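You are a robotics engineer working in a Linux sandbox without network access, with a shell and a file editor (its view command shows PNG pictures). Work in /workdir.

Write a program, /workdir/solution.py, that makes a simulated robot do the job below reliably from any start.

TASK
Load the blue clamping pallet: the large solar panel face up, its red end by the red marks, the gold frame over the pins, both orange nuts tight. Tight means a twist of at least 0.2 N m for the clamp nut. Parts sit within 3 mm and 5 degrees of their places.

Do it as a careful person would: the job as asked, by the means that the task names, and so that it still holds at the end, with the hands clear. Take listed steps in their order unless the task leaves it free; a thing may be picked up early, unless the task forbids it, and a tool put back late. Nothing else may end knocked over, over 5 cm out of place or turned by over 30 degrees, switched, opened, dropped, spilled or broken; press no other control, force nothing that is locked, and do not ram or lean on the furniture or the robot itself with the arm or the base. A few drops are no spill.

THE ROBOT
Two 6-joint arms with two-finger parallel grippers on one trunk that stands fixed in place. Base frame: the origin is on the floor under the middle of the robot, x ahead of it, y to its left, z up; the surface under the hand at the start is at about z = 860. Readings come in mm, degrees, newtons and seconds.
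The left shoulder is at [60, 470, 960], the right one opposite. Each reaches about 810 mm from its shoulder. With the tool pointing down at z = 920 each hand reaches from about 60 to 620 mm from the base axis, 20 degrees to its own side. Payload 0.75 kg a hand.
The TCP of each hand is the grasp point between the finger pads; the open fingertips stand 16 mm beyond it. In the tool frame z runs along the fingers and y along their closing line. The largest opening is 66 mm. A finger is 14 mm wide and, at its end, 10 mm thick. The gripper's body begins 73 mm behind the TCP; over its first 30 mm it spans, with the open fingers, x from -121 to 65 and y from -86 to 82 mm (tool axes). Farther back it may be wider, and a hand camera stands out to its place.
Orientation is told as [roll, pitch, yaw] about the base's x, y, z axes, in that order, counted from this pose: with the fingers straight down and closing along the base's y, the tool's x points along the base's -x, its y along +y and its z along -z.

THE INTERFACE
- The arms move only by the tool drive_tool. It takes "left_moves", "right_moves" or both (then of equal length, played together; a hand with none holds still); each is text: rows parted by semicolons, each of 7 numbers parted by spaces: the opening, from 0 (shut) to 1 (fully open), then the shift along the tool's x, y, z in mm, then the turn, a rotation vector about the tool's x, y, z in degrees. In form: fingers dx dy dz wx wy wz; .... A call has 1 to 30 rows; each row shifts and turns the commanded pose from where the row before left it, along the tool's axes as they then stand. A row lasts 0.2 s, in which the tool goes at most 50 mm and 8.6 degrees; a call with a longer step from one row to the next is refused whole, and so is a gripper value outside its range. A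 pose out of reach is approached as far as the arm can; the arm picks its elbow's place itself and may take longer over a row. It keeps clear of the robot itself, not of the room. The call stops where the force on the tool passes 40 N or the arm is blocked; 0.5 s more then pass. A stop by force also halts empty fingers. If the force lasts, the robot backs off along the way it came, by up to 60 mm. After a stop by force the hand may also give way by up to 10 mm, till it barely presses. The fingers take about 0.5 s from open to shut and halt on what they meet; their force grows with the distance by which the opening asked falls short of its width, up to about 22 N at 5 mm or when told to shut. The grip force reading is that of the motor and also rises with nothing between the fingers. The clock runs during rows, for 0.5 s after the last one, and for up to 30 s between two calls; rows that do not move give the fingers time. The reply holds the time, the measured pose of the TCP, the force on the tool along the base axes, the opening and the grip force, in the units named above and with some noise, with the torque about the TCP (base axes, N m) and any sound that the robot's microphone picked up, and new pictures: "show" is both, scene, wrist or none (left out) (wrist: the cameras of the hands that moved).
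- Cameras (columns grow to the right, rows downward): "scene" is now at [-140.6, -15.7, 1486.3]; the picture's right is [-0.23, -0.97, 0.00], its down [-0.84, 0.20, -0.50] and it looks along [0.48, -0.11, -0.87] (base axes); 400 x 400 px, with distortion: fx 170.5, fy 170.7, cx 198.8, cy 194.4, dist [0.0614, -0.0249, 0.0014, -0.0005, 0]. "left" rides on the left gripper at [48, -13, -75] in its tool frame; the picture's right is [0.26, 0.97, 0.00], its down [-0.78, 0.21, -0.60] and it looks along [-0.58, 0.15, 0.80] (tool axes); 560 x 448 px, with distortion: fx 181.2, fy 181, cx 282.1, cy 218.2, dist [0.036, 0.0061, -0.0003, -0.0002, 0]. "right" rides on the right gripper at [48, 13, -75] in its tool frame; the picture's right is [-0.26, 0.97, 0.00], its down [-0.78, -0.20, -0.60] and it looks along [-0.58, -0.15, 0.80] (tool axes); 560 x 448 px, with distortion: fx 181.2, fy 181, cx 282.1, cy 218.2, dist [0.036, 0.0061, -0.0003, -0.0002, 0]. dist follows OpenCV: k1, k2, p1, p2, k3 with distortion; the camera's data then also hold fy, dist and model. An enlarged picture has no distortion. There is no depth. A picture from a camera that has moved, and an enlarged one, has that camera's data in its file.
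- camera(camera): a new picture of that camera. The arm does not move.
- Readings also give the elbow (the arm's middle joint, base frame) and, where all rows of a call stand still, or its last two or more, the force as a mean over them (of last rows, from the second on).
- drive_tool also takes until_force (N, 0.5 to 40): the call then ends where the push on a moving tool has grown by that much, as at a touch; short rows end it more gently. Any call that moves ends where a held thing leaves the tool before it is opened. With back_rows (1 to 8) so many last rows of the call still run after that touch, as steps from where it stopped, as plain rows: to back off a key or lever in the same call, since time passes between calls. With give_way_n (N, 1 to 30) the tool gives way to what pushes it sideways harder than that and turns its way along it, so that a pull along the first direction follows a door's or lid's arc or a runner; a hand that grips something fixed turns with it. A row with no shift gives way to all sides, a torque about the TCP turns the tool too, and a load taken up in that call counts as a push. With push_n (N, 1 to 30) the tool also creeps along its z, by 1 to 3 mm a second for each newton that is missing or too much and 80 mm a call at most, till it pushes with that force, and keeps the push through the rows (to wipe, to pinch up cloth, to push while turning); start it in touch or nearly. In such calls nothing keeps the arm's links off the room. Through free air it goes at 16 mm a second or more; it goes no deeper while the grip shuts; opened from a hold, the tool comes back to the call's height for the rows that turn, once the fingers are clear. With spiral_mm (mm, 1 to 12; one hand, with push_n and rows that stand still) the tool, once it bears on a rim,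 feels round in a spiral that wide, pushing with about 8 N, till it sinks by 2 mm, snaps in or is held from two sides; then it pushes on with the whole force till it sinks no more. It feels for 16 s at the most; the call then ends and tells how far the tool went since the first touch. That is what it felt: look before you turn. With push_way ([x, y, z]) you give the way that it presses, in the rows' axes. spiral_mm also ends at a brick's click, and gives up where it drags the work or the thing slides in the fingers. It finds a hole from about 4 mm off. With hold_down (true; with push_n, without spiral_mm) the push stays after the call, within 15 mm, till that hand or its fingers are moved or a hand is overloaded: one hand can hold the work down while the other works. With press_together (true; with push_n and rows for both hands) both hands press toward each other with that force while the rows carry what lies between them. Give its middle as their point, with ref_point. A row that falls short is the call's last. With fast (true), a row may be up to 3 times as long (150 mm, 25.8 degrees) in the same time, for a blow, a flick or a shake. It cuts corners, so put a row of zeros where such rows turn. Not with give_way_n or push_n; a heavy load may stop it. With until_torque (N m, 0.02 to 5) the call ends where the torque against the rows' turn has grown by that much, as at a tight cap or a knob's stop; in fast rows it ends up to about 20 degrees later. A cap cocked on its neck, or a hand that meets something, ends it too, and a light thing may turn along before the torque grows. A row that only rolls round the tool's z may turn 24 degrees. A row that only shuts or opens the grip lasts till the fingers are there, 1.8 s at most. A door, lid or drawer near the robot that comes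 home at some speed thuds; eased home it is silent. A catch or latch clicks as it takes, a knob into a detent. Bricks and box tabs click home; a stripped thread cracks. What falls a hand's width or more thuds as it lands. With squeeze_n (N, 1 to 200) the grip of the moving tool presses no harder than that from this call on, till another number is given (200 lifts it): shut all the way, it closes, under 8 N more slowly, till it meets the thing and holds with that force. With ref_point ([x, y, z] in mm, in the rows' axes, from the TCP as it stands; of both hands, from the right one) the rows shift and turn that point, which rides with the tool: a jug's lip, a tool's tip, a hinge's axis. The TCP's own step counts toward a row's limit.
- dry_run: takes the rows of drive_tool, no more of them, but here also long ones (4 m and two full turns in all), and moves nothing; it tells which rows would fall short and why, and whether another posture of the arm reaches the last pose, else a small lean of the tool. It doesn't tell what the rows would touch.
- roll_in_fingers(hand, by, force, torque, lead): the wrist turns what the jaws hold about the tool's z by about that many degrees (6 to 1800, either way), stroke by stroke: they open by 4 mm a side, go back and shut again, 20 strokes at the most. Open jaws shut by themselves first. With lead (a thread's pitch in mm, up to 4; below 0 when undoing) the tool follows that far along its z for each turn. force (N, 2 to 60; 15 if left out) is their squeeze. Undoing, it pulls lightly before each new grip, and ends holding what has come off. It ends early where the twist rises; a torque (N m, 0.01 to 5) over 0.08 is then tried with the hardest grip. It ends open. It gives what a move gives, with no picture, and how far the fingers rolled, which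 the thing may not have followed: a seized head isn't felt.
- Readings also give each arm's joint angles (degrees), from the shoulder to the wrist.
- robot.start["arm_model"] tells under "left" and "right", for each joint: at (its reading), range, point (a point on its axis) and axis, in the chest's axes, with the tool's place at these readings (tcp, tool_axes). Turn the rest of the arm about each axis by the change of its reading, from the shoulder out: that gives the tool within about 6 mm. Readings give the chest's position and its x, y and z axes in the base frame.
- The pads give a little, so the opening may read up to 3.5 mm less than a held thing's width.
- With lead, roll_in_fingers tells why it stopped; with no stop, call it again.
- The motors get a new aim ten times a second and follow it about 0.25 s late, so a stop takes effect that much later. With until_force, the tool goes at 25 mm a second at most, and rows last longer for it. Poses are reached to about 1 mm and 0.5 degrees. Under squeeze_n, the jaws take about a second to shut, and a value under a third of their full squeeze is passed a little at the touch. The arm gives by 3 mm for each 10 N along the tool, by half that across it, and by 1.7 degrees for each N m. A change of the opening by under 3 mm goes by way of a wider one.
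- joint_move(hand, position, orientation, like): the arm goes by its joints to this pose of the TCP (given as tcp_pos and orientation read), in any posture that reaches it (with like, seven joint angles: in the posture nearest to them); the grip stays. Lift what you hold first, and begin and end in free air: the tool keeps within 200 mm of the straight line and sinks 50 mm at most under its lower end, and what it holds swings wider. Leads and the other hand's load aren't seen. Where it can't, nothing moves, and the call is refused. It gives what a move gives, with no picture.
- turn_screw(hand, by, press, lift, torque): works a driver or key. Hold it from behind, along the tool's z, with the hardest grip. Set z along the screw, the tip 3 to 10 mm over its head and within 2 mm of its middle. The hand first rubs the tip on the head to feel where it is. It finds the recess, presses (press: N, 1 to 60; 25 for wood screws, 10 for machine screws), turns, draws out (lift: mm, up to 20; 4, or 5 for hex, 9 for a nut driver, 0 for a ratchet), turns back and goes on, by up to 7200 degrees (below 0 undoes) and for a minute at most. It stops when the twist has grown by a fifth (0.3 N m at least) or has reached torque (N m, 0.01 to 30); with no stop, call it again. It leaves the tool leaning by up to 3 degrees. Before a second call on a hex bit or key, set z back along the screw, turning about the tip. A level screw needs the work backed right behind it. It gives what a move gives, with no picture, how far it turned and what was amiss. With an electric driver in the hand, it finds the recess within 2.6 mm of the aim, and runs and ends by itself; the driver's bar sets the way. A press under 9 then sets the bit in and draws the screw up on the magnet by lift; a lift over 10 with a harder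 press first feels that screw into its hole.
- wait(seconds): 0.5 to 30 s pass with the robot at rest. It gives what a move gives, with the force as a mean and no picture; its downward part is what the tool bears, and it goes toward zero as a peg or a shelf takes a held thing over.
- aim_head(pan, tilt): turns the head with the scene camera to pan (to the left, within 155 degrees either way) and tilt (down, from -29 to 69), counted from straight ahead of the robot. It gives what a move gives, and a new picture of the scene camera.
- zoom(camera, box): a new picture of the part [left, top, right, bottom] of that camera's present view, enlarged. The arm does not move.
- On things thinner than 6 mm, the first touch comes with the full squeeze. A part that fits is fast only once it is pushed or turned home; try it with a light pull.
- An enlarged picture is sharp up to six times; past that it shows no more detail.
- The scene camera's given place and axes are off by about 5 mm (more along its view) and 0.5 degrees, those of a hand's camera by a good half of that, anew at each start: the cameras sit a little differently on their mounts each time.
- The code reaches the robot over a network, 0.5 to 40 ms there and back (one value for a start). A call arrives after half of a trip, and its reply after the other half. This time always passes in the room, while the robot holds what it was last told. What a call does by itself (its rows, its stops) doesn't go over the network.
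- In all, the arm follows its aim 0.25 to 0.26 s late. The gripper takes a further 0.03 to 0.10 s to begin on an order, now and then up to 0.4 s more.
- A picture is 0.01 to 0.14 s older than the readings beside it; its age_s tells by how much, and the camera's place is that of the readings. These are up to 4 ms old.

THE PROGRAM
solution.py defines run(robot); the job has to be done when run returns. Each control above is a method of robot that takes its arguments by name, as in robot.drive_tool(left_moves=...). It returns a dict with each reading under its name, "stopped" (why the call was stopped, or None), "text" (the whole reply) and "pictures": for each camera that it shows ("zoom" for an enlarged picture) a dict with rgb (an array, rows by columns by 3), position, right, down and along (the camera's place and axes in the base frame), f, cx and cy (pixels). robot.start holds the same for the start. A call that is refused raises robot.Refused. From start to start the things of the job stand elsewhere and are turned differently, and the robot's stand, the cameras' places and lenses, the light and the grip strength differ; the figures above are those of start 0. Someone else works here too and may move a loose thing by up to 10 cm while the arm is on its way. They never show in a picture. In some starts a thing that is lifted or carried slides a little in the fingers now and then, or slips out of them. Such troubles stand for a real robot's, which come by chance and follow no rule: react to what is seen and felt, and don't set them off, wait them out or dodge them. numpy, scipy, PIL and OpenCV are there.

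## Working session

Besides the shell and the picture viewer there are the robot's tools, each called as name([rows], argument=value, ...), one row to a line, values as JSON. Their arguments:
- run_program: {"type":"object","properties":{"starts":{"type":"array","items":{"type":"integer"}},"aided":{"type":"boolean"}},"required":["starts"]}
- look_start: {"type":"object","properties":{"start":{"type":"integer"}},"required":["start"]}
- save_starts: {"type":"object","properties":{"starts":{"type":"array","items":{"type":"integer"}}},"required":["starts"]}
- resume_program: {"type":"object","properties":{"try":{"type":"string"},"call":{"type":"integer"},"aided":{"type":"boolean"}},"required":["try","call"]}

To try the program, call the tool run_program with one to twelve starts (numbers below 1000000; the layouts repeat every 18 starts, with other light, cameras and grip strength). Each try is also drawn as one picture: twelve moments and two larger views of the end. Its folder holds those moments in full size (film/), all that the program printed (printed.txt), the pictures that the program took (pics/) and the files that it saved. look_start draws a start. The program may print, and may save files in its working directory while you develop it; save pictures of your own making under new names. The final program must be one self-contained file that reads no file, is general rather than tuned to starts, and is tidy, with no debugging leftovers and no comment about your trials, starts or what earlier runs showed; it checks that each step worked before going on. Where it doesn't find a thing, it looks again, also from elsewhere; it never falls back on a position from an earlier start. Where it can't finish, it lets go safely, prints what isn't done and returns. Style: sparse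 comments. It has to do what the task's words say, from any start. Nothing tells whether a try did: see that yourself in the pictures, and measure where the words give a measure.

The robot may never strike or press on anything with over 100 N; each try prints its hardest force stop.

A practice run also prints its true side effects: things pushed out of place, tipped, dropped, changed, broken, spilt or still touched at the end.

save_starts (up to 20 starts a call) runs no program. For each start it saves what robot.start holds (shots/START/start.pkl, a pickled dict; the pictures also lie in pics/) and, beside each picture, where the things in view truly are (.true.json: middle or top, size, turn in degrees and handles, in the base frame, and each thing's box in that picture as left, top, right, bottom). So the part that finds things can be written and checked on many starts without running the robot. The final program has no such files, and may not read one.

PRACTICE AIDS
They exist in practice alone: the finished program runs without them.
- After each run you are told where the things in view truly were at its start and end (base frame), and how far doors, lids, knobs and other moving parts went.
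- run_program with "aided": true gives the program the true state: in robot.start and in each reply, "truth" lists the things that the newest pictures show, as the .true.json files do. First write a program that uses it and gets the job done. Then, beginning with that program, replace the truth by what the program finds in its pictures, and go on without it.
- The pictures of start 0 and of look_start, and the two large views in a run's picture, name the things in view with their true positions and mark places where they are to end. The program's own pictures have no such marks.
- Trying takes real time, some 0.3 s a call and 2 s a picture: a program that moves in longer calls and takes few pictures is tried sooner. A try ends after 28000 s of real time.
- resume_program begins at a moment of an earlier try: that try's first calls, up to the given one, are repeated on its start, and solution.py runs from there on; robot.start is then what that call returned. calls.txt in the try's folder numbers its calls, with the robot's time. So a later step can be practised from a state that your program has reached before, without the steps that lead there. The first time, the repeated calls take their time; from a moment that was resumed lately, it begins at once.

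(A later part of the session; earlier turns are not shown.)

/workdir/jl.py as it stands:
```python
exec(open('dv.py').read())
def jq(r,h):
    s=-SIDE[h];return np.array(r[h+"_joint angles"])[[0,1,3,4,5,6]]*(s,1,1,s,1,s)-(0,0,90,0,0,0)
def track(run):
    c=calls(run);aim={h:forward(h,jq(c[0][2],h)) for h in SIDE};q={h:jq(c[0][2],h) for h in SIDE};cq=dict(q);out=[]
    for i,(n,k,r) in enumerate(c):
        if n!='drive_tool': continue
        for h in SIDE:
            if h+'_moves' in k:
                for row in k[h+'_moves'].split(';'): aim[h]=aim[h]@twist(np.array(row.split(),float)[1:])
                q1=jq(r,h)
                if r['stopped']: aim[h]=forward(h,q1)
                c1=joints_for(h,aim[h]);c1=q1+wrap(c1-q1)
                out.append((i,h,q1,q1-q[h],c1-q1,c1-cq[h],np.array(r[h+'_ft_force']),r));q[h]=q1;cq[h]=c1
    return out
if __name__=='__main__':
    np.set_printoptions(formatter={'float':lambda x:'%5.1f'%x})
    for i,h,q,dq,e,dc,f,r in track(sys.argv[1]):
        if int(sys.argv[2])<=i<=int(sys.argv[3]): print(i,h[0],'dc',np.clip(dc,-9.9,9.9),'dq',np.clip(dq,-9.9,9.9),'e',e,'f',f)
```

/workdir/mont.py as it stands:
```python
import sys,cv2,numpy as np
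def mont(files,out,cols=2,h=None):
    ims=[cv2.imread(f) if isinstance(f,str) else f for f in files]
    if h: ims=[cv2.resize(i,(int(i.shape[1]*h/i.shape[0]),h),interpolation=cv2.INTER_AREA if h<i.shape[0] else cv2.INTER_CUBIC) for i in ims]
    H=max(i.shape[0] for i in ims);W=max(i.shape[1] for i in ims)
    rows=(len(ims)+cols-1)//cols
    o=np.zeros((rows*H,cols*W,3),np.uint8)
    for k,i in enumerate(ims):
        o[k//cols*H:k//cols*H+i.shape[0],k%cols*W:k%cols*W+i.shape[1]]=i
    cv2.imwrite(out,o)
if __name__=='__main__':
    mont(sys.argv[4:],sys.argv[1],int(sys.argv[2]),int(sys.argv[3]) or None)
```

```bash
cd /workdir && cat src/d_3_job.py
```

```text
# ---------------------------------------------------------------- the job

FIRM = (3, 3, 1, 0.5, 0.5, 2)


class Job:
    def __init__(self, robot):
        self.arms = {hand: Arm(robot, hand) for hand in SIDE}
        self.bench = Bench(robot)
        self.plan = Planner(self.bench)
        self.arm = self.home = self.origin = None
        self.surveyed = self.inspected = False

    # -------- seeing

    def calibrate(self):
        for arm in self.arms.values():
            arm.park()
            found = [arm.find_camera()]
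            for yaw in (-60, 20):
                if found[-1][0] < 0.85:
                    arm.move(upright(330, 330 * SIDE[arm.hand], 1010, yaw * SIDE[arm.hand]))
                    found.append(arm.find_camera())
            arm.mount = max(found, key=lambda f: f[0])[1]
            arm.park()

    def survey(self):
        for arm in self.arms.values():
            arm.park()
        self.arm, self.inspected = None, False
        for pan, tilt in ((0, 50), (-15, 56), (15, 44)):
            missing = [part for part in self.bench.survey(self.bench.scene_views(pan, tilt)) if part is not self.bench.board]
            if not missing:
                self.surveyed = True
                return
        raise Trouble("the %s cannot be found" % missing[0].name)

    def picture(self, *parts, margin=0.0):
        arm = self.arm
        if arm.held:
            self.bench.put(arm.held, arm.at @ arm.held_at)
        points = np.vstack([carry(part.T, part.shape.corners) for part in parts])
        return arm.view(np.vstack([points + (x, y, 0) for x in (-margin, margin) for y in (-margin, margin)]))

    def see(self, part, view=None, reach=0.0, doubt=None):
        """Measure a part with the working hand's camera, searching within `reach` of where it was."""
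        arm, bench = self.arm, self.bench
        view = view or self.picture(part, margin=0.6 * reach)
        if arm.held not in (None, part):
            view = view.without(arm.held.solids())
        guesses = [part.T]
        if reach:
            places = bench.seek(part, [view], around(part.T, reach), [part.T[2, 3]], yaw_of(part.T) + np.arange(-16, 17, 4))
            guesses += [pose(T[:3, 3], turn((0, 0, yaw_of(T) - yaw_of(part.T))) @ part.T[:3, :3]) for T in places]
        fit = bench.fit(part, [view], guesses, doubt)
        if fit is None:
            raise Trouble("the %s is not where it was" % part.name)
        lies_flat = part.dragged and not arm.held and not doubt and fit.share > 0.7 and part.T[2, 3] < TABLE + 5
        bench.put(part, arm.learn(fit.T, TABLE) if lies_flat else fit.T)
        if part is arm.held:
            arm.held_at = inv(arm.at) @ part.T

    def face(self, part):
        """Bring the camera to where it shows the whole part."""
        way = unit(part.T[:2, 3] - shoulder(self.arm.hand)[:2])
        self.arm.opening = 1.0
        self.arm.hover(upright(*(part.T[:2, 3] - 70 * way), TABLE + 110, np.degrees(np.arctan2(way[1], way[0]))))

    def use(self, hand):
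        """Make this arm the working one: the other goes aside, and this one takes its bearings on the pallet."""
        if self.arm is not self.arms[hand]:
            if self.arm:
                self.arm.park()
            self.arm = self.arms[hand]
            self.face(self.bench.pallet)
            self.see(self.bench.pallet, reach=45)
            self.see(self.bench.pallet)
        return self.arm

    def inspect_panel(self):
        """Measure how the panel lies on the board: the room for the fingers depends on it."""
        panel, board = self.bench.panel, self.bench.board
        self.use("right" if panel.T[1, 3] < 40 else "left")
        self.face(panel)
        self.see(panel, reach=40)
        self.see(panel)
        if board.T is not None and np.linalg.norm(board.T[:2, 3] - panel.T[:2, 3]) < 170:
            view = self.picture(board, margin=20).without(panel.solids())
            guesses = self.bench.seek(board, [view], around(board.T, 35), [TABLE], yaw_of(board.T) + np.arange(-8, 9, 2))
            fit = self.bench.fit(board, [view], guesses)
            board.T = fit.T if fit else board.T
        self.inspected = True

    # -------- handling

    def take(self, part, hand, k):
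        """Close the fingers on a part with its k-th grip."""
        arm, grip = self.use(hand), part.grips[k]
        note("TAKE", part.name, hand, k, untwist(grip @ pose((0, 0, TIP), DOWN)))  # dev
        part.costs[k] += 5
        arm.opening = part.opening / OPENING
        arm.hover(part.T @ grip)
        self.see(part, reach=35)
        if overreach(hand, part.T @ grip) > FULL_STRETCH - EASY_STRETCH or self.plan.taking(part)[list(SIDE).index(hand), k] > BARRED + 200:
            raise Trouble("the %s needs another grip" % part.name)
        for above in (28, 14):
            if arm.lower(part.T @ grip, above):
                raise Trouble("the fingers met something over the %s" % part.name)
            self.see(part)
        thin = part is self.bench.panel
        arm.lower(part.T @ grip, -4 if thin else 0, 8 if thin else 3)
        note("  down", arm.lack(part.T @ grip), arm.force, arm.lag())  # dev
        if -arm.lack(part.T @ grip)[2] > part.slack + 1.5:
            raise Trouble("the fingers did not get down beside the %s" % part.name)
        arm.ease()
        arm.fingers(0)
        note("  shut", arm.width, arm.force, arm.lack(part.T @ grip))  # dev
        self.check_grip(part)
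        arm.held, arm.held_at, self.origin = part, inv(arm.at) @ part.T, part.T
        self.see(part, reach=8)
        part.costs[k] -= 5

    def check_grip(self, part):
        if not -4.5 < self.arm.width - part.width < 2.5:
            raise Trouble("the %s is not held" % part.name)

    def lift(self):
        arm = self.arm
        arm.rise()
        self.check_grip(arm.held)
        self.see(arm.held)
        note("  held", untwist(inv(arm.held_at) @ pose((0, 0, TIP), DOWN)))  # dev

    def release(self):
        arm, part = self.arm, self.arm.held
        arm.ease()
        self.bench.put(part, arm.at @ arm.held_at)
        arm.held = None
        arm.fingers(part.opening)
        arm.rise()

    def set_down(self, T):
        arm = self.arm
        target = T @ inv(arm.held_at)
        arm.hover(target)
        arm.lower(target, -3, 8)
        self.release()

    def shift(self, part, hand, k, goal):
        """Bring a part to another place on the table; heavy ones slide there."""
        note("SHIFT", part.name, hand, k, place_of(part.T), goal)  # dev
        planned, dragged = yaw_of(part.T), part.dragged and part.T[2, 3] < TABLE + 5
        self.take(part, hand, k)
        arm = self.arm
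        if dragged:
            start, self.origin = place_of(part.T), None
            start[2] = planned + wrap(start[2] - planned)
            if part is self.bench.pallet and self.home is None:
                self.home = start
            stops = flats(np.linspace(start, goal, 9)) @ inv(flats(start)) @ arm.at
            arm.move(*stops[1:], step=8)
            arm.nudge(stops[-1])
            self.check_grip(part)
            self.release()
        else:
            self.lift()
            self.set_down(flats(goal))
        self.see(part, reach=20)

    def slide(self, part):
        """Draw a flat part out onto the bare table under the shut fingertips."""
        arm, goal = self.arm, self.plan.best_slide(part)
        note("SLIDE", place_of(part.T), goal)  # dev
        touch = flat(0, 0, 3 + TIP)

        def target():
            return pose((part.T @ touch)[:3, 3], upright(0, 0, 0, heading(arm.hand, part.T @ pose(R=DOWN))[0])[:3, :3])

        arm.hover(target())
        self.see(part, reach=20)
        arm.fingers(0)
        if not arm.lower(target(), -5, 10):
            raise Trouble("the %s was not felt" % part.name)
        way = goal[:2] - part.T[:2, 3]
        steps = int(np.linalg.norm(way) / 3) + 1
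        for _ in range(steps):
            arm.go([shifted(arm.aim, (*way / steps, np.clip(0.3 * (arm.force[2] - 11), -1.5, 1.5)))])
            note("   slide", arm.at[:3, 3], arm.force, arm.lag()) if LOUD else 0  # dev
        arm.rise()
        self.surveyed = False

    def align(self, seat, reach=0.0):
        """Measure the held part and the pallet in one picture. Tells the tool's goal and how far the part is off its seat."""
        arm, pallet = self.arm, self.bench.pallet
        self.check_grip(arm.held)
        view = self.picture(pallet, arm.held, margin=0.5 * reach)
        self.see(arm.held, self.picture(arm.held) if arm.held in self.bench.nuts else view)
        self.see(pallet, view, reach, (15, 15, 2, 1, 1, 8) if reach else FIRM)
        off = untwist(inv(pallet.T @ seat) @ arm.held.T)
        note("  off", off, arm.force, arm.lag())  # dev
        return pallet.T @ seat @ inv(arm.held_at), off

    def insert(self, seat, entry, play, depth):
        """Lower the held part into its seat. It enters `entry` above it and must come within `depth` of it."""
        arm = self.arm
        arm.hover(self.bench.pallet.T @ seat @ inv(arm.held_at))
        target, off = self.align(seat, 25)
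        if overreach(arm.hand, target) > FULL_STRETCH - EASY_STRETCH:
            raise Trouble("the pallet is out of reach")
        for above in (entry + 13, entry + 5):
            arm.lower(target, above)
            target, off = self.align(seat)
        for _ in range(6):
            arm.lower(target, -4, entry + 8)
            target, off = self.align(seat)
            if off[2] < depth and np.abs(off[:2]).max() < play:
                return
            arm.move(raised(arm.at, 7), step=5)
            target, off = self.align(seat)
        raise Trouble("the %s does not go into its place" % arm.held.name)

    def off_seat(self, part, seat):
        """How far a part that was let go on the pallet is off its seat."""
        pallet = self.bench.pallet
        view = self.picture(pallet)
        self.see(part, self.picture(part) if part in self.bench.nuts else view)
        self.see(pallet, view.without(part.solids()), doubt=FIRM)
        off = untwist(inv(pallet.T @ seat) @ part.T)
        note("  SEATED", part.name, off)  # dev
        return off

    def place_panel(self, panel):
        seat = panel.seats[0]
        self.insert(seat, 2, 1.3, 1.2)
        self.release()
        off = self.off_seat(panel, seat)
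        if np.abs(off[:2]).max() > 1.6 or np.abs(off[3:5]).max() > 1.3 or off[2] > 1.6:
            raise Trouble("the panel is not down in its nest")
        panel.seat, self.bench.pallet.shape = seat, PALLET_WITH_PANEL

    def place_frame(self, frame):
        seat = frame.seats[0]
        self.insert(seat, 15, 2.5, 3)
        self.release()
        off = self.off_seat(frame, seat)
        if np.abs(off).max() > 2.5:
            raise Trouble("the frame is not down over the pins")
        frame.seat, self.bench.pallet.shape = seat, PALLET_WITH_FRAME

    # -------- the order of the work

    def pending(self):
        """The parts that are still to be loaded, in their order."""
        bench = self.bench
        nuts = sorted(bench.nuts, key=lambda nut: np.linalg.norm(nut.T[:2, 3] - bench.pallet.T[:2, 3]))
        return [part for part in (bench.panel, bench.frame, *nuts) if part.seat is None]

    def fetch(self, part, later):
        """Pick a part up if one grip reaches both it and its seat; else move the pallet or the part to make that so."""
        plan = self.plan
        cost = plan.loading(part)
        if cost.min() < BARRED:
            hand, k = np.unravel_index(cost.argmin(), cost.shape)
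            self.take(part, list(SIDE)[hand], part.seating[k])
            self.lift()
            return True

        def ahead(pallet=None):
            return 0.02 * sum(cheapest(plan.loading(other, pallet)) for other in later)

        moves = [(*plan.best_move(self.bench.pallet, lambda poses: cheapest(plan.loading(part, poses)) + ahead(poses)), self.bench.pallet),
                 (*plan.best_move(part, lambda poses: cheapest(plan.loading(part, lies=poses)) + ahead()), part)]
        best, hand, k, goal, thing = min(moves, key=lambda move: move[0])
        note("PLAN", part.name, cost.min(), [m[0] for m in moves])  # dev
        if part is self.bench.panel and plan.taking(part).min() >= BARRED:
            self.slide(part)
        elif best < cost.min() + ahead():
            self.shift(thing, hand, k, goal)
        else:
            raise Trouble("the %s cannot be brought to the pallet" % part.name)
        return False

    def bring_home(self):
        """Slide the pallet back toward where it stood. Tells whether it is there."""
        def away(poses):
            turned = wrap(np.degrees(np.arctan2(poses[..., 1, 0], poses[..., 0, 0])) - self.home[2])
            return np.hypot(np.linalg.norm(poses[..., :2, 3] - self.home[:2], axis=-1), 1.5 * turned)

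        pallet = self.bench.pallet
        if self.home is None or away(pallet.T) < 25:
            return True
        best, hand, k, goal = self.plan.best_move(pallet, lambda poses: 5 * away(poses))
        if hand is None or away(flats(goal)) > away(pallet.T) - 5:
            raise Trouble("the pallet cannot be brought back")
        self.shift(pallet, hand, k, goal)
        return False

    def advance(self):
        """Do the next piece of the job. Tells whether any was left."""
        bench = self.bench
        if not self.surveyed:
            self.survey()
        parts = self.pending()
        if len(parts) <= 2: return False  # dev
        if parts:
            part = parts[0]
            if part is bench.panel and not self.inspected:
                self.inspect_panel()
            if self.fetch(part, parts[1:]):
                {"panel": self.place_panel, "frame": self.place_frame}[part.name](part)
            return True
        return not self.bring_home()

    def let_go(self):
        """Put back what the hand holds, and take the hand away."""
        arm = self.arm
        self.surveyed = False
        if arm is None:
            return
        try:
            if arm.held and self.origin is not None:
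                self.check_grip(arm.held)
                self.set_down(self.origin)
        except Trouble:
            pass
        arm.held = None
        arm.fingers(max(arm.width + 9, 38))
        arm.rise()


def run(robot):
    job = Job(robot)
    job.calibrate()
    for _ in range(12):
        try:
            if not job.advance():
                break
        except (Trouble, robot.Refused) as trouble:
            note("TROUBLE", trouble)  # dev
            break  # dev
            job.let_go()
```

View /workdir/start0/pics/000_scene.png

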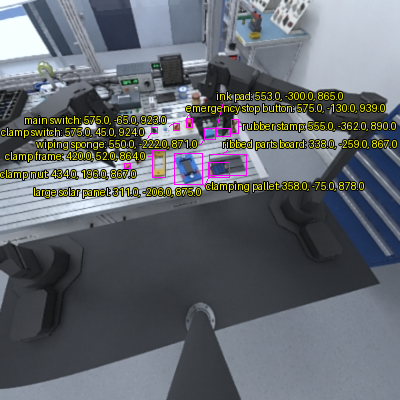

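```bash
cd /workdir && cat lay.py dv.py; cat map.py | head -40; python3 sim.py 0; ls runs/020_start13 | head -30
```

```text
exec(open('dv.py').read())
from scipy.optimize import minimize
def layout(s):
    T={}
    for c in ['scene','left','right']:
        for t in json.load(open(f'shots/{s}/pics/000_{c}.true.json'))['things']: T.setdefault(t['name'],{})[tuple(t['centre'])]=t
    return {k:list(v.values()) for k,v in T.items()}
def height(p):
    x,y=np.abs(p[:,0]),np.abs(p[:,1])
    return np.where((x<70)&(y>22)&(y<28),14,np.where((x<75)&(y<50),4,0))
G=np.array([(x,y,0) for x in np.linspace(-40,40,81) for y in np.linspace(-25,25,51)])
def panel_in_board(L):
    p=L['large solar panel'][0];b=L['ribbed parts board'][0];B=flat(*b['centre'][:2],860,b['yaw'])
    P=inv(B)@flat(*p['centre'],p['yaw']);best=None
    for a in range(0,360,3):
        R=turn(p['tilt']*np.array([np.cos(np.radians(a)),np.sin(np.radians(a)),0]));T=pose(P[:3,3],R@P[:3,:3]);T=pose(P[:3,3],turn((0,0,yaw_of(P)-yaw_of(T)))@T[:3,:3])@pose((0,0,-1.5))
        q=carry(T,G);d=(height(q)-q[:,2]).max()
        if best is None or d<best[0]: best=(d,T)
    return B,shifted(best[1],(0,0,best[0])),best[0]
if __name__=='__main__':
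  ims=[]
  for s in range(18):
    L=layout(s)
    if 'ribbed parts board' not in L: continue
    B,T,d=panel_in_board(L)
    out=[]
    for x in (-30,-20,-10,0,10,20,30):
        deep=[]
        for sd in (1,-1):
            f=np.array([(x+a,sd*b,0) for a in np.linspace(-8,8,9) for b in np.linspace(25,38,14)]);q=carry(T,f)
            deep.append(3-(height(q)-q[:,2]).max())
        out.append(min(deep))
    print(s,np.r_[T[:3,3],yaw_of(T),np.degrees(T[2,:2])].round(0),round(d,1),'bite',np.array(out).round(1))
import pickle,json,sys,time,glob
for _f in ['a_geom','b_vision','c_arm','dev_note']+sorted(f.split('/')[-1][:-3] for f in glob.glob('/workdir/src/d_*.py')):
    exec(compile(open(f'/workdir/src/{_f}.py').read(),_f,'exec'))
from mont import mont
def draw(view,items,scale=1):
    im=np.clip(view.rgb[...,::-1],0,255).astype(np.uint8).copy()
    im[view.hidden>0]=(im[view.hidden>0]*.8+np.array([40,0,40])).astype(np.uint8)
    if scale!=1: im=cv2.resize(im,None,fx=scale,fy=scale,interpolation=cv2.INTER_CUBIC)
    for shape,T,*hid in items:
        v=copy.copy(view)
        if hid: v.hidden=hid[0]
        p,uv,n,off=match_edges(v,shape,T,3)
        for q,o in zip(view.project(carry(T,p)),off):
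            cv2.circle(im,tuple(int(round(v)) for v in (q+.5)*scale-.5),1,(0,255,0) if abs(o)<1.2 else (0,255,255) if np.isfinite(o) else (0,0,255),-1)
    return im
def rundir(run):
    g=glob.glob(f'/workdir/runs/{run}') or sorted(glob.glob(f'/workdir/runs/{run}*'));return g[0]
def views(run):
    out=[]
    for d in pickle.load(open(rundir(run)+'/views.pkl','rb')):
        v=View(d['pic'],d['at']);v.hidden=d['hidden'];v.d=d;out.append(v)
    return out
def calls(run): return pickle.load(open(rundir(run)+'/calls.pkl','rb'))
def up(im): return im[::-1,::-1].copy()
exec(open('lay.py').read().split("if __name__")[0])
def draw_layout(s,extra=None):
    L=layout(s);im=np.full((330,560,3),255,np.uint8)
    def px(p): p=np.atleast_2d(p);return np.c_[280-p[:,1]*.55,330-(p[:,0]-180)*.55].round().astype(np.int32)
    for h in SIDE:
        a=np.linspace(-np.pi/2,np.pi/2,90)
        for r in (560,590): cv2.polylines(im,[px(np.c_[60+r*np.cos(a),470*SIDE[h]+r*np.sin(a)])],False,(200,200,200),1)
    col={'clamp frame':(0,180,220),'clamp nut':(0,100,255),'clamping pallet':(255,0,0),'large solar panel':(100,0,100),'ribbed parts board':(90,90,90)}
    for k,v in L.items():
        for t in v:
            c=t.get('centre');sz=t.get('size') or [14,14,1]
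            T=flat(c[0],c[1],0,t.get('yaw') or 0)
            q=carry(T,[(sz[0]/2*i,sz[1]/2*j,0) for i,j in((1,1),(1,-1),(-1,-1),(-1,1))])
            cv2.polylines(im,[px(q)],True,col.get(k,(0,150,0)),1)
            if k in('clamping pallet','large solar panel','clamp frame'): cv2.line(im,tuple(px(T[:3,3])[0]),tuple(px(carry(T,(sz[0]/2,0,0)))[0]),col[k],1)
    if extra: extra(im,px)
    cv2.putText(im,str(s),(5,20),0,.7,(0,0,0),2)
    return im
if __name__=='__main__':
    mont([draw_layout(s) for s in range(18)],'tmp/map.png',3)
0 None 1 PANEL:r +27/-10 | pallet:r -35/0 ->338,-30,-15 | FRAME:l +0/10 | pallet:l -35/0 ->338,100,-75 | NUT:l +0/0 | NUT:l +0/0 | pallet:r +35/20 ->348,-90,+90
1 None 2 pallet:l -35/0 ->398,50,-15 | PANEL:r -27/30 | frame:r -55/36 ->498,100,+0 | pallet:l -35/0 ->398,100,+0 | FRAME:l +0/-10 | NUT:l +0/0 | NUT:l +0/0 | pallet:l -35/0 ->428,40,+15
2 None 1 pallet:l +35/20 ->428,40,-15 | PANEL:r -8/20 | FRAME:l +0/-10 | pallet:l +35/0 ->408,100,-15 | NUT:l +0/0 | NUT:l +0/0 | pallet:l +35/10 ->488,60,+30
3 None 1 PANEL:r +0/0 | pallet:r -35/0 ->328,-20,-15 | FRAME:l +0/0 | pallet:l -35/0 ->358,60,+30 | NUT:l +0/0 | NUT:l +0/0 | pallet:r -35/10 ->368,-70,-15
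4 None 1 PANEL:r +16/30 | pallet:r +35/36 ->489,50,-45 | FRAME:l +0/20 | pallet:l +35/10 ->489,160,+30 | NUT:l +0/0 | NUT:l +0/0 | pallet:l -35/20 ->509,40,+45 | pallet:r +35/36 ->549,0,-30
5 None 0 PANEL:r -16/10 | FRAME:l +0/0 | NUT:l +0/0 | NUT:l +0/0
6 None 1 PANEL:r +8/10 | FRAME:l +0/0 | pallet:l +35/0 ->328,90,-15 | NUT:l +0/0 | NUT:l +0/0 | pallet:l +35/0 ->338,30,+15
7 None 1 PANEL:r +0/0 | FRAME:l +0/10 | pallet:l -35/0 ->318,80,-15 | NUT:l +0/0 | NUT:l +0/0 | pallet:l -35/0 ->328,-20,+15
8 None 1 PANEL:r +8/-10 | pallet:r +35/0 ->398,-30,+15 | FRAME:l +0/20 | pallet:l -35/10 ->448,120,-60 | NUT:l +0/0 | NUT:l +0/0 | pallet:r +35/36 ->468,-80,+45
9 None 2 pallet:l -35/0 ->408,40,-105 | PANEL:r +8/20 | FRAME:l +0/0 | pallet:l -35/0 ->418,160,+0 | NUT:l +0/0 | NUT:l +0/0 | pallet:l -35/10 ->478,70,+105
10 None 2 pallet:l -35/10 ->388,-10,+45 | PANEL:r -8/0 | FRAME:l +0/20 | pallet:l -35/10 ->408,100,+45 | NUT:l +0/0 | NUT:l +0/0 | pallet:l -35/0 ->418,20,-90
11 None 1 PANEL:r +0/20 | FRAME:l +0/0 | pallet:l -35/0 ->388,120,-15 | NUT:l +0/0 | NUT:l +0/0 | pallet:l -35/0 ->378,50,+15
12 None 1 PANEL:r +0/30 | FRAME:l +0/0 | pallet:l +35/0 ->378,80,+30 | NUT:l +0/0 | NUT:l +0/0 | pallet:l +35/0 ->408,50,-30
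13 None 1 PANEL:r +0/0 | FRAME:l +0/10 | pallet:l -35/0 ->368,60,+75 | NUT:l +0/0 | NUT:l +0/0 | pallet:l -35/0 ->368,-20,-75
14 None 1 PANEL:r +0/20 | FRAME:l +0/0 | pallet:l +35/0 ->368,70,-60 | NUT:l +0/0 | NUT:l +0/0 | pallet:l +35/0 ->388,40,+60
15 None 3 slide [-32.  70.   0.] | PANEL:r +0/0 | pallet:r -35/0 ->328,0,-60 | FRAME:l +0/0 | pallet:l -35/0 ->368,70,+30 | NUT:l +0/0 | NUT:l +0/0 | pallet:r -35/10 ->398,-70,+29
16 None 0 PANEL:l +0/20 | FRAME:l +0/0 | NUT:l +0/0 | NUT:l +0/0
17 None 1 pallet:l -35/10 ->358,0,+0 | PANEL:r +0/0 | FRAME:l +0/0 | pallet:l -35/0 ->368,120,+0 | NUT:l +0/0 | NUT:l +0/0 | pallet:l -35/10 ->428,0,+0
calls.pkl
calls.txt
film
film.png
pics
printed.txt
solution.py
views.pkl
```

```bash
cd /workdir && for r in 017 018 019; do echo == $r; cut -c1-230 runs/${r}_start16/printed.txt | tail -32; done
```

```text
== 017
#143 turn [60.47  1.51 31.04] -133.1 24.5 [-2.6  2.2  2.1] [-0.12, -0.1, -0.02] [-1.08  0.71 -2.83] [[302.0, 144.0, 878.0, -68.0], [325.0, 88.0, 896.0, 76.0]]
#145 [0.04, -0.06]
#146 turn [60.46  1.42 30.22] -124.1 24.2 [-3.8  4.5  1.1] [-0.06, -0.11, -0.05] [-1.03  0.63 -2.02] [[302.0, 144.0, 878.0, -68.0], [325.0, 88.0, 895.0, 71.0]]
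#148 [0.01, -0.02]
#149 turn [60.91  1.86 30.22] -115.0 24.0 [-1.6  2.4  1.2] [-0.05, -0.1, -0.05] [-0.85  1.19 -2.  ] [[302.0, 144.0, 878.0, -68.0], [325.0, 88.0, 895.0, 69.0], [475.0, 316.0, 867.0, -120.0]]
#151 [0.09, -0.02]
#152 turn [60.91  1.91 30.22] -106.3 24.0 [-2.5  3.8  1.5] [-0.13, -0.13, 0.18] [-0.85  1.19 -2.  ] [[303.0, 144.0, 878.0, -69.0], [325.0, 87.0, 895.0, 63.0], [475.0, 316.0, 867.0, -120.0]]
#154 [-0.02, -0.01]
#155 turn [60.92  1.96 30.22] -97.4 23.7 [-0.4 -0.6  5.3] [0.16, 0.07, 0.23] [-0.85  1.19 -2.  ] [[305.0, 145.0, 878.0, -71.0], [325.0, 87.0, 895.0, 55.0], [475.0, 316.0, 867.0, -120.0]]
#157 [-0.02, -0.12]
#158 turn [60.12  1.86 29.39] -87.7 23.7 [ 0.4 -1.3  4.5] [0.09, 0.07, 0.18] [-1.45  0.64 -1.2 ] [[308.0, 146.0, 878.0, -74.0], [325.0, 87.0, 895.0, 46.0], [475.0, 316.0, 867.0, -120.0]]
#160 [0.19, -0.05]
#161 turn [60.15  1.9  29.39] -79.3 23.7 [-2.8  5.2  0.5] [-0.31, -0.09, 0.0] [-1.45  0.64 -1.2 ] [[312.0, 147.0, 878.0, -78.0], [325.0, 87.0, 895.0, 39.0]]
#163 [-0.04, -0.13]
#164 turn [60.17  2.49 29.88] -70.5 23.7 [-2.8  2.3  3.4] [-0.1, -0.02, 0.18] [-1.75  1.06 -1.68] [[318.0, 148.0, 878.0, -83.0], [326.0, 87.0, 895.0, 30.0], [475.0, 316.0, 867.0, -120.0]]
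#166 [0.19, -0.11]
#168 turn-7 [59.73  4.29 29.02] -61.4 23.7 [-1.1  1.1  8. ] [0.24, 0.22, 0.22] [-1.35  1.06 -6.11] [[323.0, 147.0, 878.0, -86.0], [327.0, 86.0, 895.0, 22.0], [475.0, 316.0, 867.0, -120.0]]
#170 [0.02, -0.05]
#172 turn-7 [59.75  6.04 26.34] -52.4 23.8 [-6.1  7.1  6.5] [0.01, 0.01, 0.13] [-0.84  1.17 -5.49] [[327.0, 146.0, 878.0, -89.0], [328.0, 85.0, 895.0, 13.0]]
#174 [-0.04, 0.01]
#176 turn-7 [59.77  7.47 25.82] -44.2 23.7 [-3.6  3.8  7.9] [0.5, 0.11, 0.44] [-0.58  0.81 -6.83] [[335.0, 145.0, 878.0, -96.0], [329.0, 84.0, 895.0, 4.0]]
#178 [0.4, 0.36]
#180 turn-7 [58.6   8.87 25.29] -35.1 24.0 [-4.6  3.8  8.6] [0.57, 0.16, 0.46] [-1.1   0.94 -6.49] [[346.0, 142.0, 878.0, -104.0], [331.0, 83.0, 895.0, -5.0], [475.0, 316.0, 867.0, -120.0]]
#182 [0.36, 0.35]
#184 turn-11 [57.78 11.16 25.58] -26.5 24.0 [-8.2  7.7 10.6] [0.22, -0.29, 0.54] [ -1.86   1.17 -10.78] [[355.0, 138.0, 878.0, -112.0], [333.0, 82.0, 895.0, -12.0]]
#186 [0.47, 0.48]
#188 turn-11 [57.8  12.36 25.2 ] -17.3 24.0 [-3.3  3.3 14.4] [0.27, 0.04, 0.49] [ -1.02   0.83 -10.66] [[363.0, 134.0, 878.0, -117.0], [335.0, 80.0, 895.0, -18.0]]
#190 [0.43, 0.34]
#192 turn-11 [56.98 14.25 25.48] -7.8 24.2 [-9.9 10.8 10.2] [-0.06, -0.31, 0.4] [ -1.75   1.   -11.28] [[370.0, 129.0, 878.0, -124.0], [336.0, 78.0, 895.0, -24.0]]
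#194 [0.36, 0.33]
#196 turn-11 [56.99 15.96 25.58] 1.3 24.3 [-5.3  5.  12.8] [0.1, 0.04, 0.38] [ -1.     0.81 -10.64] [[374.0, 126.0, 878.0, -126.0], [338.0, 76.0, 895.0, -26.0]]
#198 [0.31, 0.27]
== 018
#134 back [60.64  0.1  31.64] -159.1 37.9 [ 4.1 -6.4  1.8] [0.31, 0.1, -0.01] [-1.6  -0.59  3.95] [[301.0, 145.0, 878.0, -68.0], [324.0, 88.0, 896.0, 100.0]]
#135 shut [61.01 -0.07 31.14] -159.4 24.2 [ 3.6 -6.5  4.3] [0.33, 0.15, -0.04] [-1.23 -0.52  4.45] [[301.0, 145.0, 878.0, -68.0], [324.0, 88.0, 896.0, 100.0]]
#141 shut [61.01 -1.15 33.7 ] -159.7 24.0 [-6.9  9.7  0.4] [-0.26, -0.33, -0.01] [-0.16 -2.28  8.96] [[301.0, 145.0, 879.0, -68.0], [324.0, 89.0, 897.0, 100.0]]
#142 press [61.35  2.12 33.07] -159.7 24.0 [ 1.2 -2.8 13.9] [0.35, 0.22, 0.02] [-1.62  0.35 -5.3 ] [[302.0, 142.0, 878.0, -68.0], [325.0, 86.0, 896.0, 99.0]]
#143 stopped left stopped in row 7 (left hand): the torque grew by the amount asked; the commanded pose is now the measured one [335.36  87.09 910.02] [-2.6  2.8  0.5]
#143 turn 0.1 [60.93  2.59 32.38] -142.5 24.0 [-2.6  2.8  0.5] [-0.25, -0.31, -0.1] [0. 0. 0.] [[302.0, 142.0, 878.0, -68.0], [325.0, 86.0, 896.0, 84.0]]
#147 shut [61.38  2.44 35.4 ] -143.2 24.4 [-4.8  7.6  0.3] [-0.25, -0.31, -0.06] [ 1.57 -1.14  2.6 ] [[302.0, 144.0, 878.0, -68.0], [325.0, 87.0, 896.0, 85.0]]
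#148 press [61.73  4.35 35.34] -143.2 24.4 [ 0.2 -2.4  2. ] [0.36, 0.22, 0.0] [ 0.84  0.47 -5.91] [[303.0, 142.0, 878.0, -68.0], [326.0, 85.0, 896.0, 85.0]]
#149 stopped left stopped in row 12 (left hand): the torque grew by the amount asked; the commanded pose is now the measured one [335.39  84.48 911.82] [-2.1  2.6 -0.6]
#149 turn 0.15 [62.42  5.17 34.15] -106.5 23.7 [-2.1  2.6 -0.6] [-0.23, -0.08, 0.09] [0. 0. 0.] [[304.0, 142.0, 878.0, -68.0], [327.0, 85.0, 895.0, 65.0], [475.0, 316.0, 867.0, -120.0]]
#159 shut [63.36  4.41 33.15] -107.1 23.6 [-4.1  4.8 -0.7] [0.11, 0.13, 0.11] [ 0.76 -1.42 -3.  ] [[304.0, 143.0, 878.0, -69.0], [327.0, 86.0, 895.0, 65.0], [475.0, 316.0, 867.0, -120.0]]
#160 press [63.36  4.8  33.15] -107.0 23.6 [-3.1  3.6  4. ] [0.34, 0.24, 0.12] [ 0.56 -1.13 -5.99] [[305.0, 143.0, 878.0, -69.0], [327.0, 86.0, 895.0, 64.0], [475.0, 316.0, 867.0, -120.0]]
#161 turn 0.2 [63.83  7.19 32.64] -62.5 24.2 [-4.5  5.9 -0.3] [0.03, 0.0, 0.04] [-0.39  0.8  -5.48] [[317.0, 142.0, 878.0, -80.0], [328.0, 82.0, 895.0, 29.0], [475.0, 316.0, 867.0, -120.0]]
#174 shut [62.98  9.13 35.79] -61.3 23.9 [-1.  -1.1  5.7] [0.14, 0.07, -0.08] [-0.52  0.61 -6.71] [[318.0, 141.0, 878.0, -81.0], [328.0, 81.0, 895.0, 43.0], [475.0, 316.0, 867.0, -120.0]]
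#175 press [62.98  9.   34.96] -61.4 23.8 [-3.3  6.4 -0.9] [-0.22, -0.15, -0.13] [-0.47  0.54 -5.18] [[318.0, 141.0, 878.0, -81.0], [327.0, 81.0, 895.0, 46.0], [475.0, 316.0, 867.0, -120.0]]
#176 turn 0.25 [64.4   9.49 34.62] -17.3 24.0 [-0.6 -1.5  5.7] [0.1, 0.07, 0.05] [ 0.23  1.55 -4.85] [[329.0, 142.0, 878.0, -93.0], [326.0, 81.0, 895.0, 14.0]]
#185 shut [64.5   8.7  35.63] -17.0 24.0 [-8.5 10.2 -0.2] [-0.17, -0.04, 0.16] [ 2.1  -1.01  0.45] [[331.0, 142.0, 878.0, -96.0], [324.0, 82.0, 896.0, 12.0]]
#186 press [64.5   9.85 35.62] -17.1 24.0 [-1.6  0.7  5.4] [0.32, 0.24, -0.01] [ 1.5  -0.15 -5.96] [[332.0, 141.0, 878.0, -97.0], [325.0, 81.0, 895.0, 10.0]]
#187 turn 0.3 [64.7  11.56 34.44] 26.4 23.9 [-1.7  0.6  3.6] [0.06, 0.15, 0.32] [ 0.5   1.26 -4.75] [[345.0, 141.0, 878.0, -107.0], [327.0, 82.0, 895.0, -6.0]]
#200 shut [65.52 13.44 37.59] 28.0 0.1 [ 2.1 -3.   2.1] [0.18, 0.15, -0.01] [ 0.95 -0.02 -1.64] [[346.0, 153.0, 878.0, -109.0], [326.0, 95.0, 895.0, -7.0]]
#201 press [65.53 14.44 37.08] 28.0 0.1 [ 2.8 -2.3  4.1] [0.23, 0.27, -0.01] [ 0.43  0.72 -5.46] [[346.0, 153.0, 878.0, -109.0], [326.0, 95.0, 895.0, -7.0]]
#202 turn 0.35 [68.02 14.73 35.39] 72.3 0.1 [-4.2  4.5 -0.8] [-0.34, -0.12, 0.06] [ 2.04  2.5  -3.78] [[346.0, 153.0, 878.0, -108.0], [327.0, 95.0, 895.0, -6.0]]
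#212 shut [67.64 14.24 36.73] 72.4 0.0 [-6.9  8.7 -2.6] [-0.29, -0.13, 0.01] [ 1.61 -0.18 -0.17] [[343.0, 161.0, 878.0, -112.0], [320.0, 104.0, 895.0, -10.0]]
st position: [0.4, -0.4, 959.8]
chest axes: [[1.0, 0.0, 0.0], [0.0, 1.0, 0.0], [0.0, 0.0, 1.0]]
head pan, tilt: [10.4, 38.8]
fingers rolled: 0.0
strokes: 0
stopped: the jaws are shut, and hold nothing
#214 end [67.64 14.78 37.23] 72.4 0.0 [-4.6  7.2 -1.4] [-0.25, -0.15, 0.0] [ 1.33  0.23 -0.66] [[343.0, 161.0, 878.0, -112.0], [320.0, 104.0, 895.0, -10.0]]
== 019
#2 [[  -1.      0.02    0.01  400.53]
 [  -0.      0.18   -0.98  112.33]
 [  -0.02   -0.98   -0.18 1107.48]
 [   0.      0.      0.      1.  ]] [-25.4   6.8  14.  -88.7  62.3  19. ] [[   0.     -1.      0.01  398.66]
 [  -0.2     0.01    0.98 -111.82]
 [  -0.98   -0.     -0.2  1100.34]
 [   0.      0.      0.      1.  ]] [  25.7    6.8   15.    88.7   61.6 -109.1]
```

```bash
cd /workdir && python3 jl.py 020 20 75 | cut -c1-170
```

```text
20 r dc [ -0.2   0.0   0.8  -0.1  -0.3  -0.3] dq [  0.0   0.1   0.8   0.0  -0.3  -0.4] e [  0.0   0.8   0.0  -0.7   0.2   0.3] f [  2.0   1.5   3.6]
21 r dc [ -0.2   0.2   0.3  -0.1  -0.6   0.1] dq [ -0.3   0.3   0.1  -0.1  -0.2  -0.1] e [  0.1   0.6   0.3  -0.6  -0.2   0.5] f [  0.3   0.6   3.9]
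22 r dc [  0.1  -0.0   0.4   0.0  -0.7   0.2] dq [  0.0   0.2   0.1   0.0  -0.4   0.0] e [  0.2   0.4   0.6  -0.6  -0.5   0.7] f [  1.6   1.3   5.1]
23 r dc [  0.1  -0.1   0.4   0.0  -0.5   0.2] dq [  0.0   0.0   0.9   0.1  -0.9   0.2] e [  0.3   0.3   0.1  -0.7  -0.1   0.6] f [  2.9   0.7   3.2]
25 r dc [  0.2   0.3   0.4  -0.3  -1.2   0.1] dq [  0.0   0.0   0.4  -0.1  -1.2   0.1] e [  0.5   0.7   0.2  -0.9  -0.0   0.6] f [  1.6  -0.3   4.7]
26 r dc [  0.2   0.4   0.2  -0.2  -0.2  -0.0] dq [  0.3   0.5   0.0  -0.3  -0.2   0.1] e [  0.5   0.6   0.3  -0.7  -0.1   0.5] f [  1.3   0.4   3.2]
27 r dc [ -0.1   0.1   0.4   0.1  -0.4  -0.1] dq [  0.1   0.1   0.5   0.0  -0.4   0.0] e [  0.3   0.6   0.2  -0.6  -0.1   0.4] f [  1.2   0.3   4.4]
28 r dc [ -0.2   0.2   0.1   0.1  -0.4  -0.1] dq [  0.0   0.2   0.0   0.0  -0.2   0.0] e [  0.1   0.6   0.3  -0.4  -0.2   0.2] f [  1.2   1.3   4.5]
29 r dc [ -0.2   0.1   0.2   0.1  -0.3  -0.1] dq [  0.0   0.0   0.2   0.0  -0.5  -0.1] e [ -0.0   0.7   0.2  -0.3  -0.1   0.2] f [  0.6   0.4   4.4]
30 r dc [ -0.2   0.2   0.0   0.1  -0.0  -0.0] dq [ -0.2   0.0   0.2   0.3  -0.3   0.0] e [ -0.0   0.9   0.1  -0.4   0.2   0.2] f [  0.0   1.1   3.9]
31 r dc [  0.0   0.2  -0.1  -0.2   0.1  -0.0] dq [ -0.1   0.3   0.0   0.0   0.0   0.0] e [  0.1   0.8  -0.0  -0.6   0.3   0.1] f [ -0.5   1.3   3.6]
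33 r dc [  0.1   0.5   0.5  -0.2  -1.1   0.0] dq [  0.0   0.6   0.2   0.0  -0.6  -0.4] e [  0.3   0.8   0.3  -0.8  -0.1   0.6] f [  1.5   1.2   4.5]
34 r dc [  0.1   0.2   0.6  -0.2  -1.0   0.4] dq [  0.0   0.3   0.5  -0.2  -0.8   0.1] e [  0.4   0.7   0.3  -0.8  -0.4   0.9] f [  1.8  -0.9   4.9]
35 r dc [  0.1   0.2   0.3   0.0  -0.8   0.3] dq [  0.2   0.3   0.2  -0.2  -0.6   0.9] e [  0.3   0.6   0.4  -0.6  -0.5   0.3] f [  1.7   0.3   3.9]
36 r dc [ -0.1   0.1   0.3   0.2  -0.5  -0.6] dq [  0.0   0.0   0.3   0.0  -0.8  -0.2] e [  0.2   0.7   0.4  -0.3  -0.2  -0.1] f [  1.3   0.7   3.8]
37 r dc [ -0.1   0.2   0.0   0.2   0.1  -0.4] dq [  0.1   0.4   0.1   0.2   0.0  -0.6] e [  0.1   0.5   0.3  -0.3  -0.1   0.1] f [ -4.1  -2.1   2.2]
38 r dc [ -0.2   0.1   0.2   0.0  -0.4   0.2] dq [  0.0   0.0   0.3   0.0  -0.4   0.0] e [ -0.1   0.5   0.2  -0.3  -0.1   0.3] f [  2.1   2.5   3.3]
39 r dc [  0.0  -0.2  -0.2   0.0   0.4  -0.0] dq [ -0.1   0.0  -0.2   0.0   1.0  -0.1] e [ -0.0   0.3   0.2  -0.3  -0.7   0.4] f [ -5.5  -2.3  -2.7]
40 r dc [  0.0   0.0   0.0   0.0   0.0  -0.0] dq [ -0.1   0.0  -0.1   0.3   0.0  -0.2] e [  0.1   0.3   0.3  -0.6  -0.7   0.6] f [ -3.2  -1.5   0.2]
42 r dc [ -0.1  -4.3  -5.1   0.6   9.4  -0.5] dq [ -0.1  -3.0  -4.7   0.0   9.0  -0.1] e [  0.1  -1.0  -0.0  -0.0  -0.2   0.2] f [  0.2   0.4  -7.2]
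44 r dc [  9.9   9.9  -9.9  -0.3   9.9   9.2] dq [  9.9   9.9  -9.9  -0.5   9.9   9.2] e [  0.3  -0.4   2.4   0.2  -1.8   0.2] f [-11.9 -16.6  -4.1]
46 r dc [  0.7  -1.1   3.7  -0.3  -2.8   0.9] dq [  0.7  -0.1   3.7   0.0  -3.1   0.7] e [  0.4  -1.4   2.4  -0.1  -1.6   0.4] f [  7.8  11.3   2.4]
47 r dc [  0.0  -0.9   3.2  -0.3  -3.0   0.2] dq [  0.0   0.0   3.0   0.0  -2.6   0.0] e [  0.4  -2.3   2.5  -0.4  -1.9   0.6] f [ 11.5  16.8   1.0]
48 r dc [  0.0  -0.8   1.9  -0.3  -2.2   0.2] dq [  0.0  -0.6   2.1  -0.3  -2.5   0.6] e [  0.4  -2.5   2.3  -0.4  -1.7   0.3] f [ 13.2  18.1   1.0]
49 r dc [  0.0  -0.1   0.5   0.0  -0.5  -0.4] dq [  0.2  -0.1   0.6  -0.2  -0.5   0.0] e [  0.3  -2.5   2.2  -0.1  -1.6  -0.1] f [ 13.5  18.7   0.6]
51 r dc [ -0.3   0.0   0.5   0.7  -0.7  -0.7] dq [  0.0  -0.2   0.9   0.3  -1.0  -0.5] e [ -0.0  -2.3   1.8   0.3  -1.3  -0.3] f [ 13.0  19.0   0.3]
52 r dc [ -0.3   0.3  -0.1   0.4   0.0  -0.1] dq [ -0.4   0.0   0.1   0.5   0.2  -0.3] e [  0.1  -2.0   1.6   0.2  -1.5  -0.1] f [ -3.0  -3.6  -5.2]
53 r dc [  0.1   0.3  -0.2  -0.1  -0.3   0.1] dq [  0.0  -0.1  -0.1  -0.1  -0.3   0.0] e [  0.2  -1.7   1.5   0.2  -1.5   0.0] f [  2.8   3.4  -2.6]
54 r dc [  0.1   0.3  -0.2  -0.0   0.2   0.2] dq [  0.0   0.0   0.0   0.1  -0.2  -0.1] e [  0.3  -1.3   1.3   0.1  -1.1   0.3] f [  0.4   0.8  -2.2]
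55 r dc [  0.1   0.3  -0.2  -0.1   0.4   0.3] dq [  0.0   0.0  -0.1   0.0   0.2   0.1] e [  0.4  -1.0   1.2  -0.1  -0.9   0.4] f [ -1.2  -1.4  -2.1]
56 r dc [  0.1   0.3  -0.2  -0.1   0.3   0.2] dq [  0.1   0.0  -0.2  -0.1   0.7   0.6] e [  0.4  -0.6   1.3  -0.1  -1.3  -0.0] f [ -5.5 -10.3  -4.1]
57 r dc [ -0.0   0.3  -0.1  -0.0  -0.3  -0.5] dq [  0.0   0.0  -0.2   0.0   0.0  -0.2] e [  0.3  -0.3   1.4  -0.1  -1.6  -0.3] f [ -8.6 -12.7  -1.7]
58 r dc [ -0.0   0.3   0.0  -0.0  -0.2  -0.3] dq [  0.1   0.2  -0.5  -0.2  -0.1  -0.1] e [  0.2  -0.2   1.9   0.1  -1.7  -0.4] f [-10.6 -15.3  -1.8]
59 r dc [ -0.1   0.1   0.4   0.2   0.0  -0.2] dq [  0.0   0.0   0.5   0.2  -0.5  -0.4] e [  0.1  -0.1   1.9   0.1  -1.2  -0.2] f [ -4.6  -6.9  -0.3]
60 r dc [ -0.1   0.2   0.2  -0.0   0.2   0.2] dq [  0.0   0.0   0.5   0.2   0.0  -0.1] e [  0.0   0.0   1.6  -0.1  -1.0   0.2] f [  2.7   5.0   3.0]
61 r dc [ -0.1   0.2  -0.1  -0.2  -0.1   0.4] dq [ -0.2   0.1   0.0  -0.1   0.1   0.1] e [  0.1   0.1   1.5  -0.2  -1.1   0.4] f [ -5.0  -6.6   0.9]
62 r dc [  0.1   0.1   0.0  -0.1  -0.3   0.3] dq [  0.0   0.2   0.0  -0.3  -0.1   0.4] e [  0.2   0.1   1.5  -0.0  -1.3   0.3] f [ -6.0  -8.8   0.7]
63 r dc [  0.1  -0.0   0.3   0.2  -0.5  -0.2] dq [  0.0   0.1   0.0  -0.1  -0.1   0.0] e [  0.3  -0.0   1.8   0.3  -1.7   0.1] f [ -8.6 -11.3  -1.6]
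64 r dc [  0.1  -0.1   0.4   0.3  -0.6  -0.2] dq [  0.1   0.1   0.2   0.4  -0.8  -0.1] e [  0.3  -0.2   2.0   0.2  -1.5   0.0] f [  0.6   0.9   2.7]
66 r dc [ -0.1  -0.2   1.0   0.3  -0.8  -0.3] dq [  0.0   0.0   0.9   0.0  -0.8  -0.1] e [  0.2  -0.4   2.1   0.4  -1.5  -0.2] f [  3.7   5.1   3.1]
67 r dc [ -0.1  -0.1   0.5   0.3  -0.5  -0.2] dq [ -0.2  -0.2   0.3   0.5  -0.4  -0.3] e [  0.3  -0.3   2.2   0.2  -1.6  -0.1] f [  6.9  11.1  11.2]
68 r dc [  0.1   0.1   0.2  -0.2  -0.1   0.1] dq [  0.0   0.0   0.1   0.0  -0.1   0.0] e [  0.4  -0.2   2.3  -0.1  -1.6   0.0] f [  4.5   5.7   8.3]
69 r dc [  0.1   0.1   0.1  -0.2  -0.0   0.1] dq [  0.0  -0.2   0.2   0.0  -0.2   0.0] e [  0.5   0.1   2.2  -0.3  -1.5   0.1] f [  8.9  12.6  13.0]
71 r dc [  0.0  -0.5  -1.1   0.0   1.6  -0.0] dq [  0.0   0.0  -0.1   0.0   0.9   0.0] e [  0.5  -0.4   1.2  -0.3  -0.8   0.1] f [ -6.1  -9.0  -3.6]
72 r dc [  0.0   0.0   0.0   0.0   0.0   0.0] dq [  0.0   0.0   0.2   0.0  -0.3   0.0] e [  0.5  -0.4   1.0  -0.3  -0.5   0.1] f [  6.3   9.3   2.3]
73 r dc [ -0.5  -0.6  -8.1   0.3   8.6  -0.0] dq [  0.0   0.1  -8.3  -0.1   9.0   0.0] e [ -0.0  -1.1   1.2   0.1  -0.9   0.1] f [ -5.9  -8.5  -5.1]
75 r dc [ -9.9  -9.9   9.9  -0.8   4.0  -9.9] dq [ -9.9  -9.9   9.9   0.2   3.7  -9.9] e [  0.7  -0.7   1.1  -0.9  -0.6   0.6] f [  7.5   2.0   3.3]
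```

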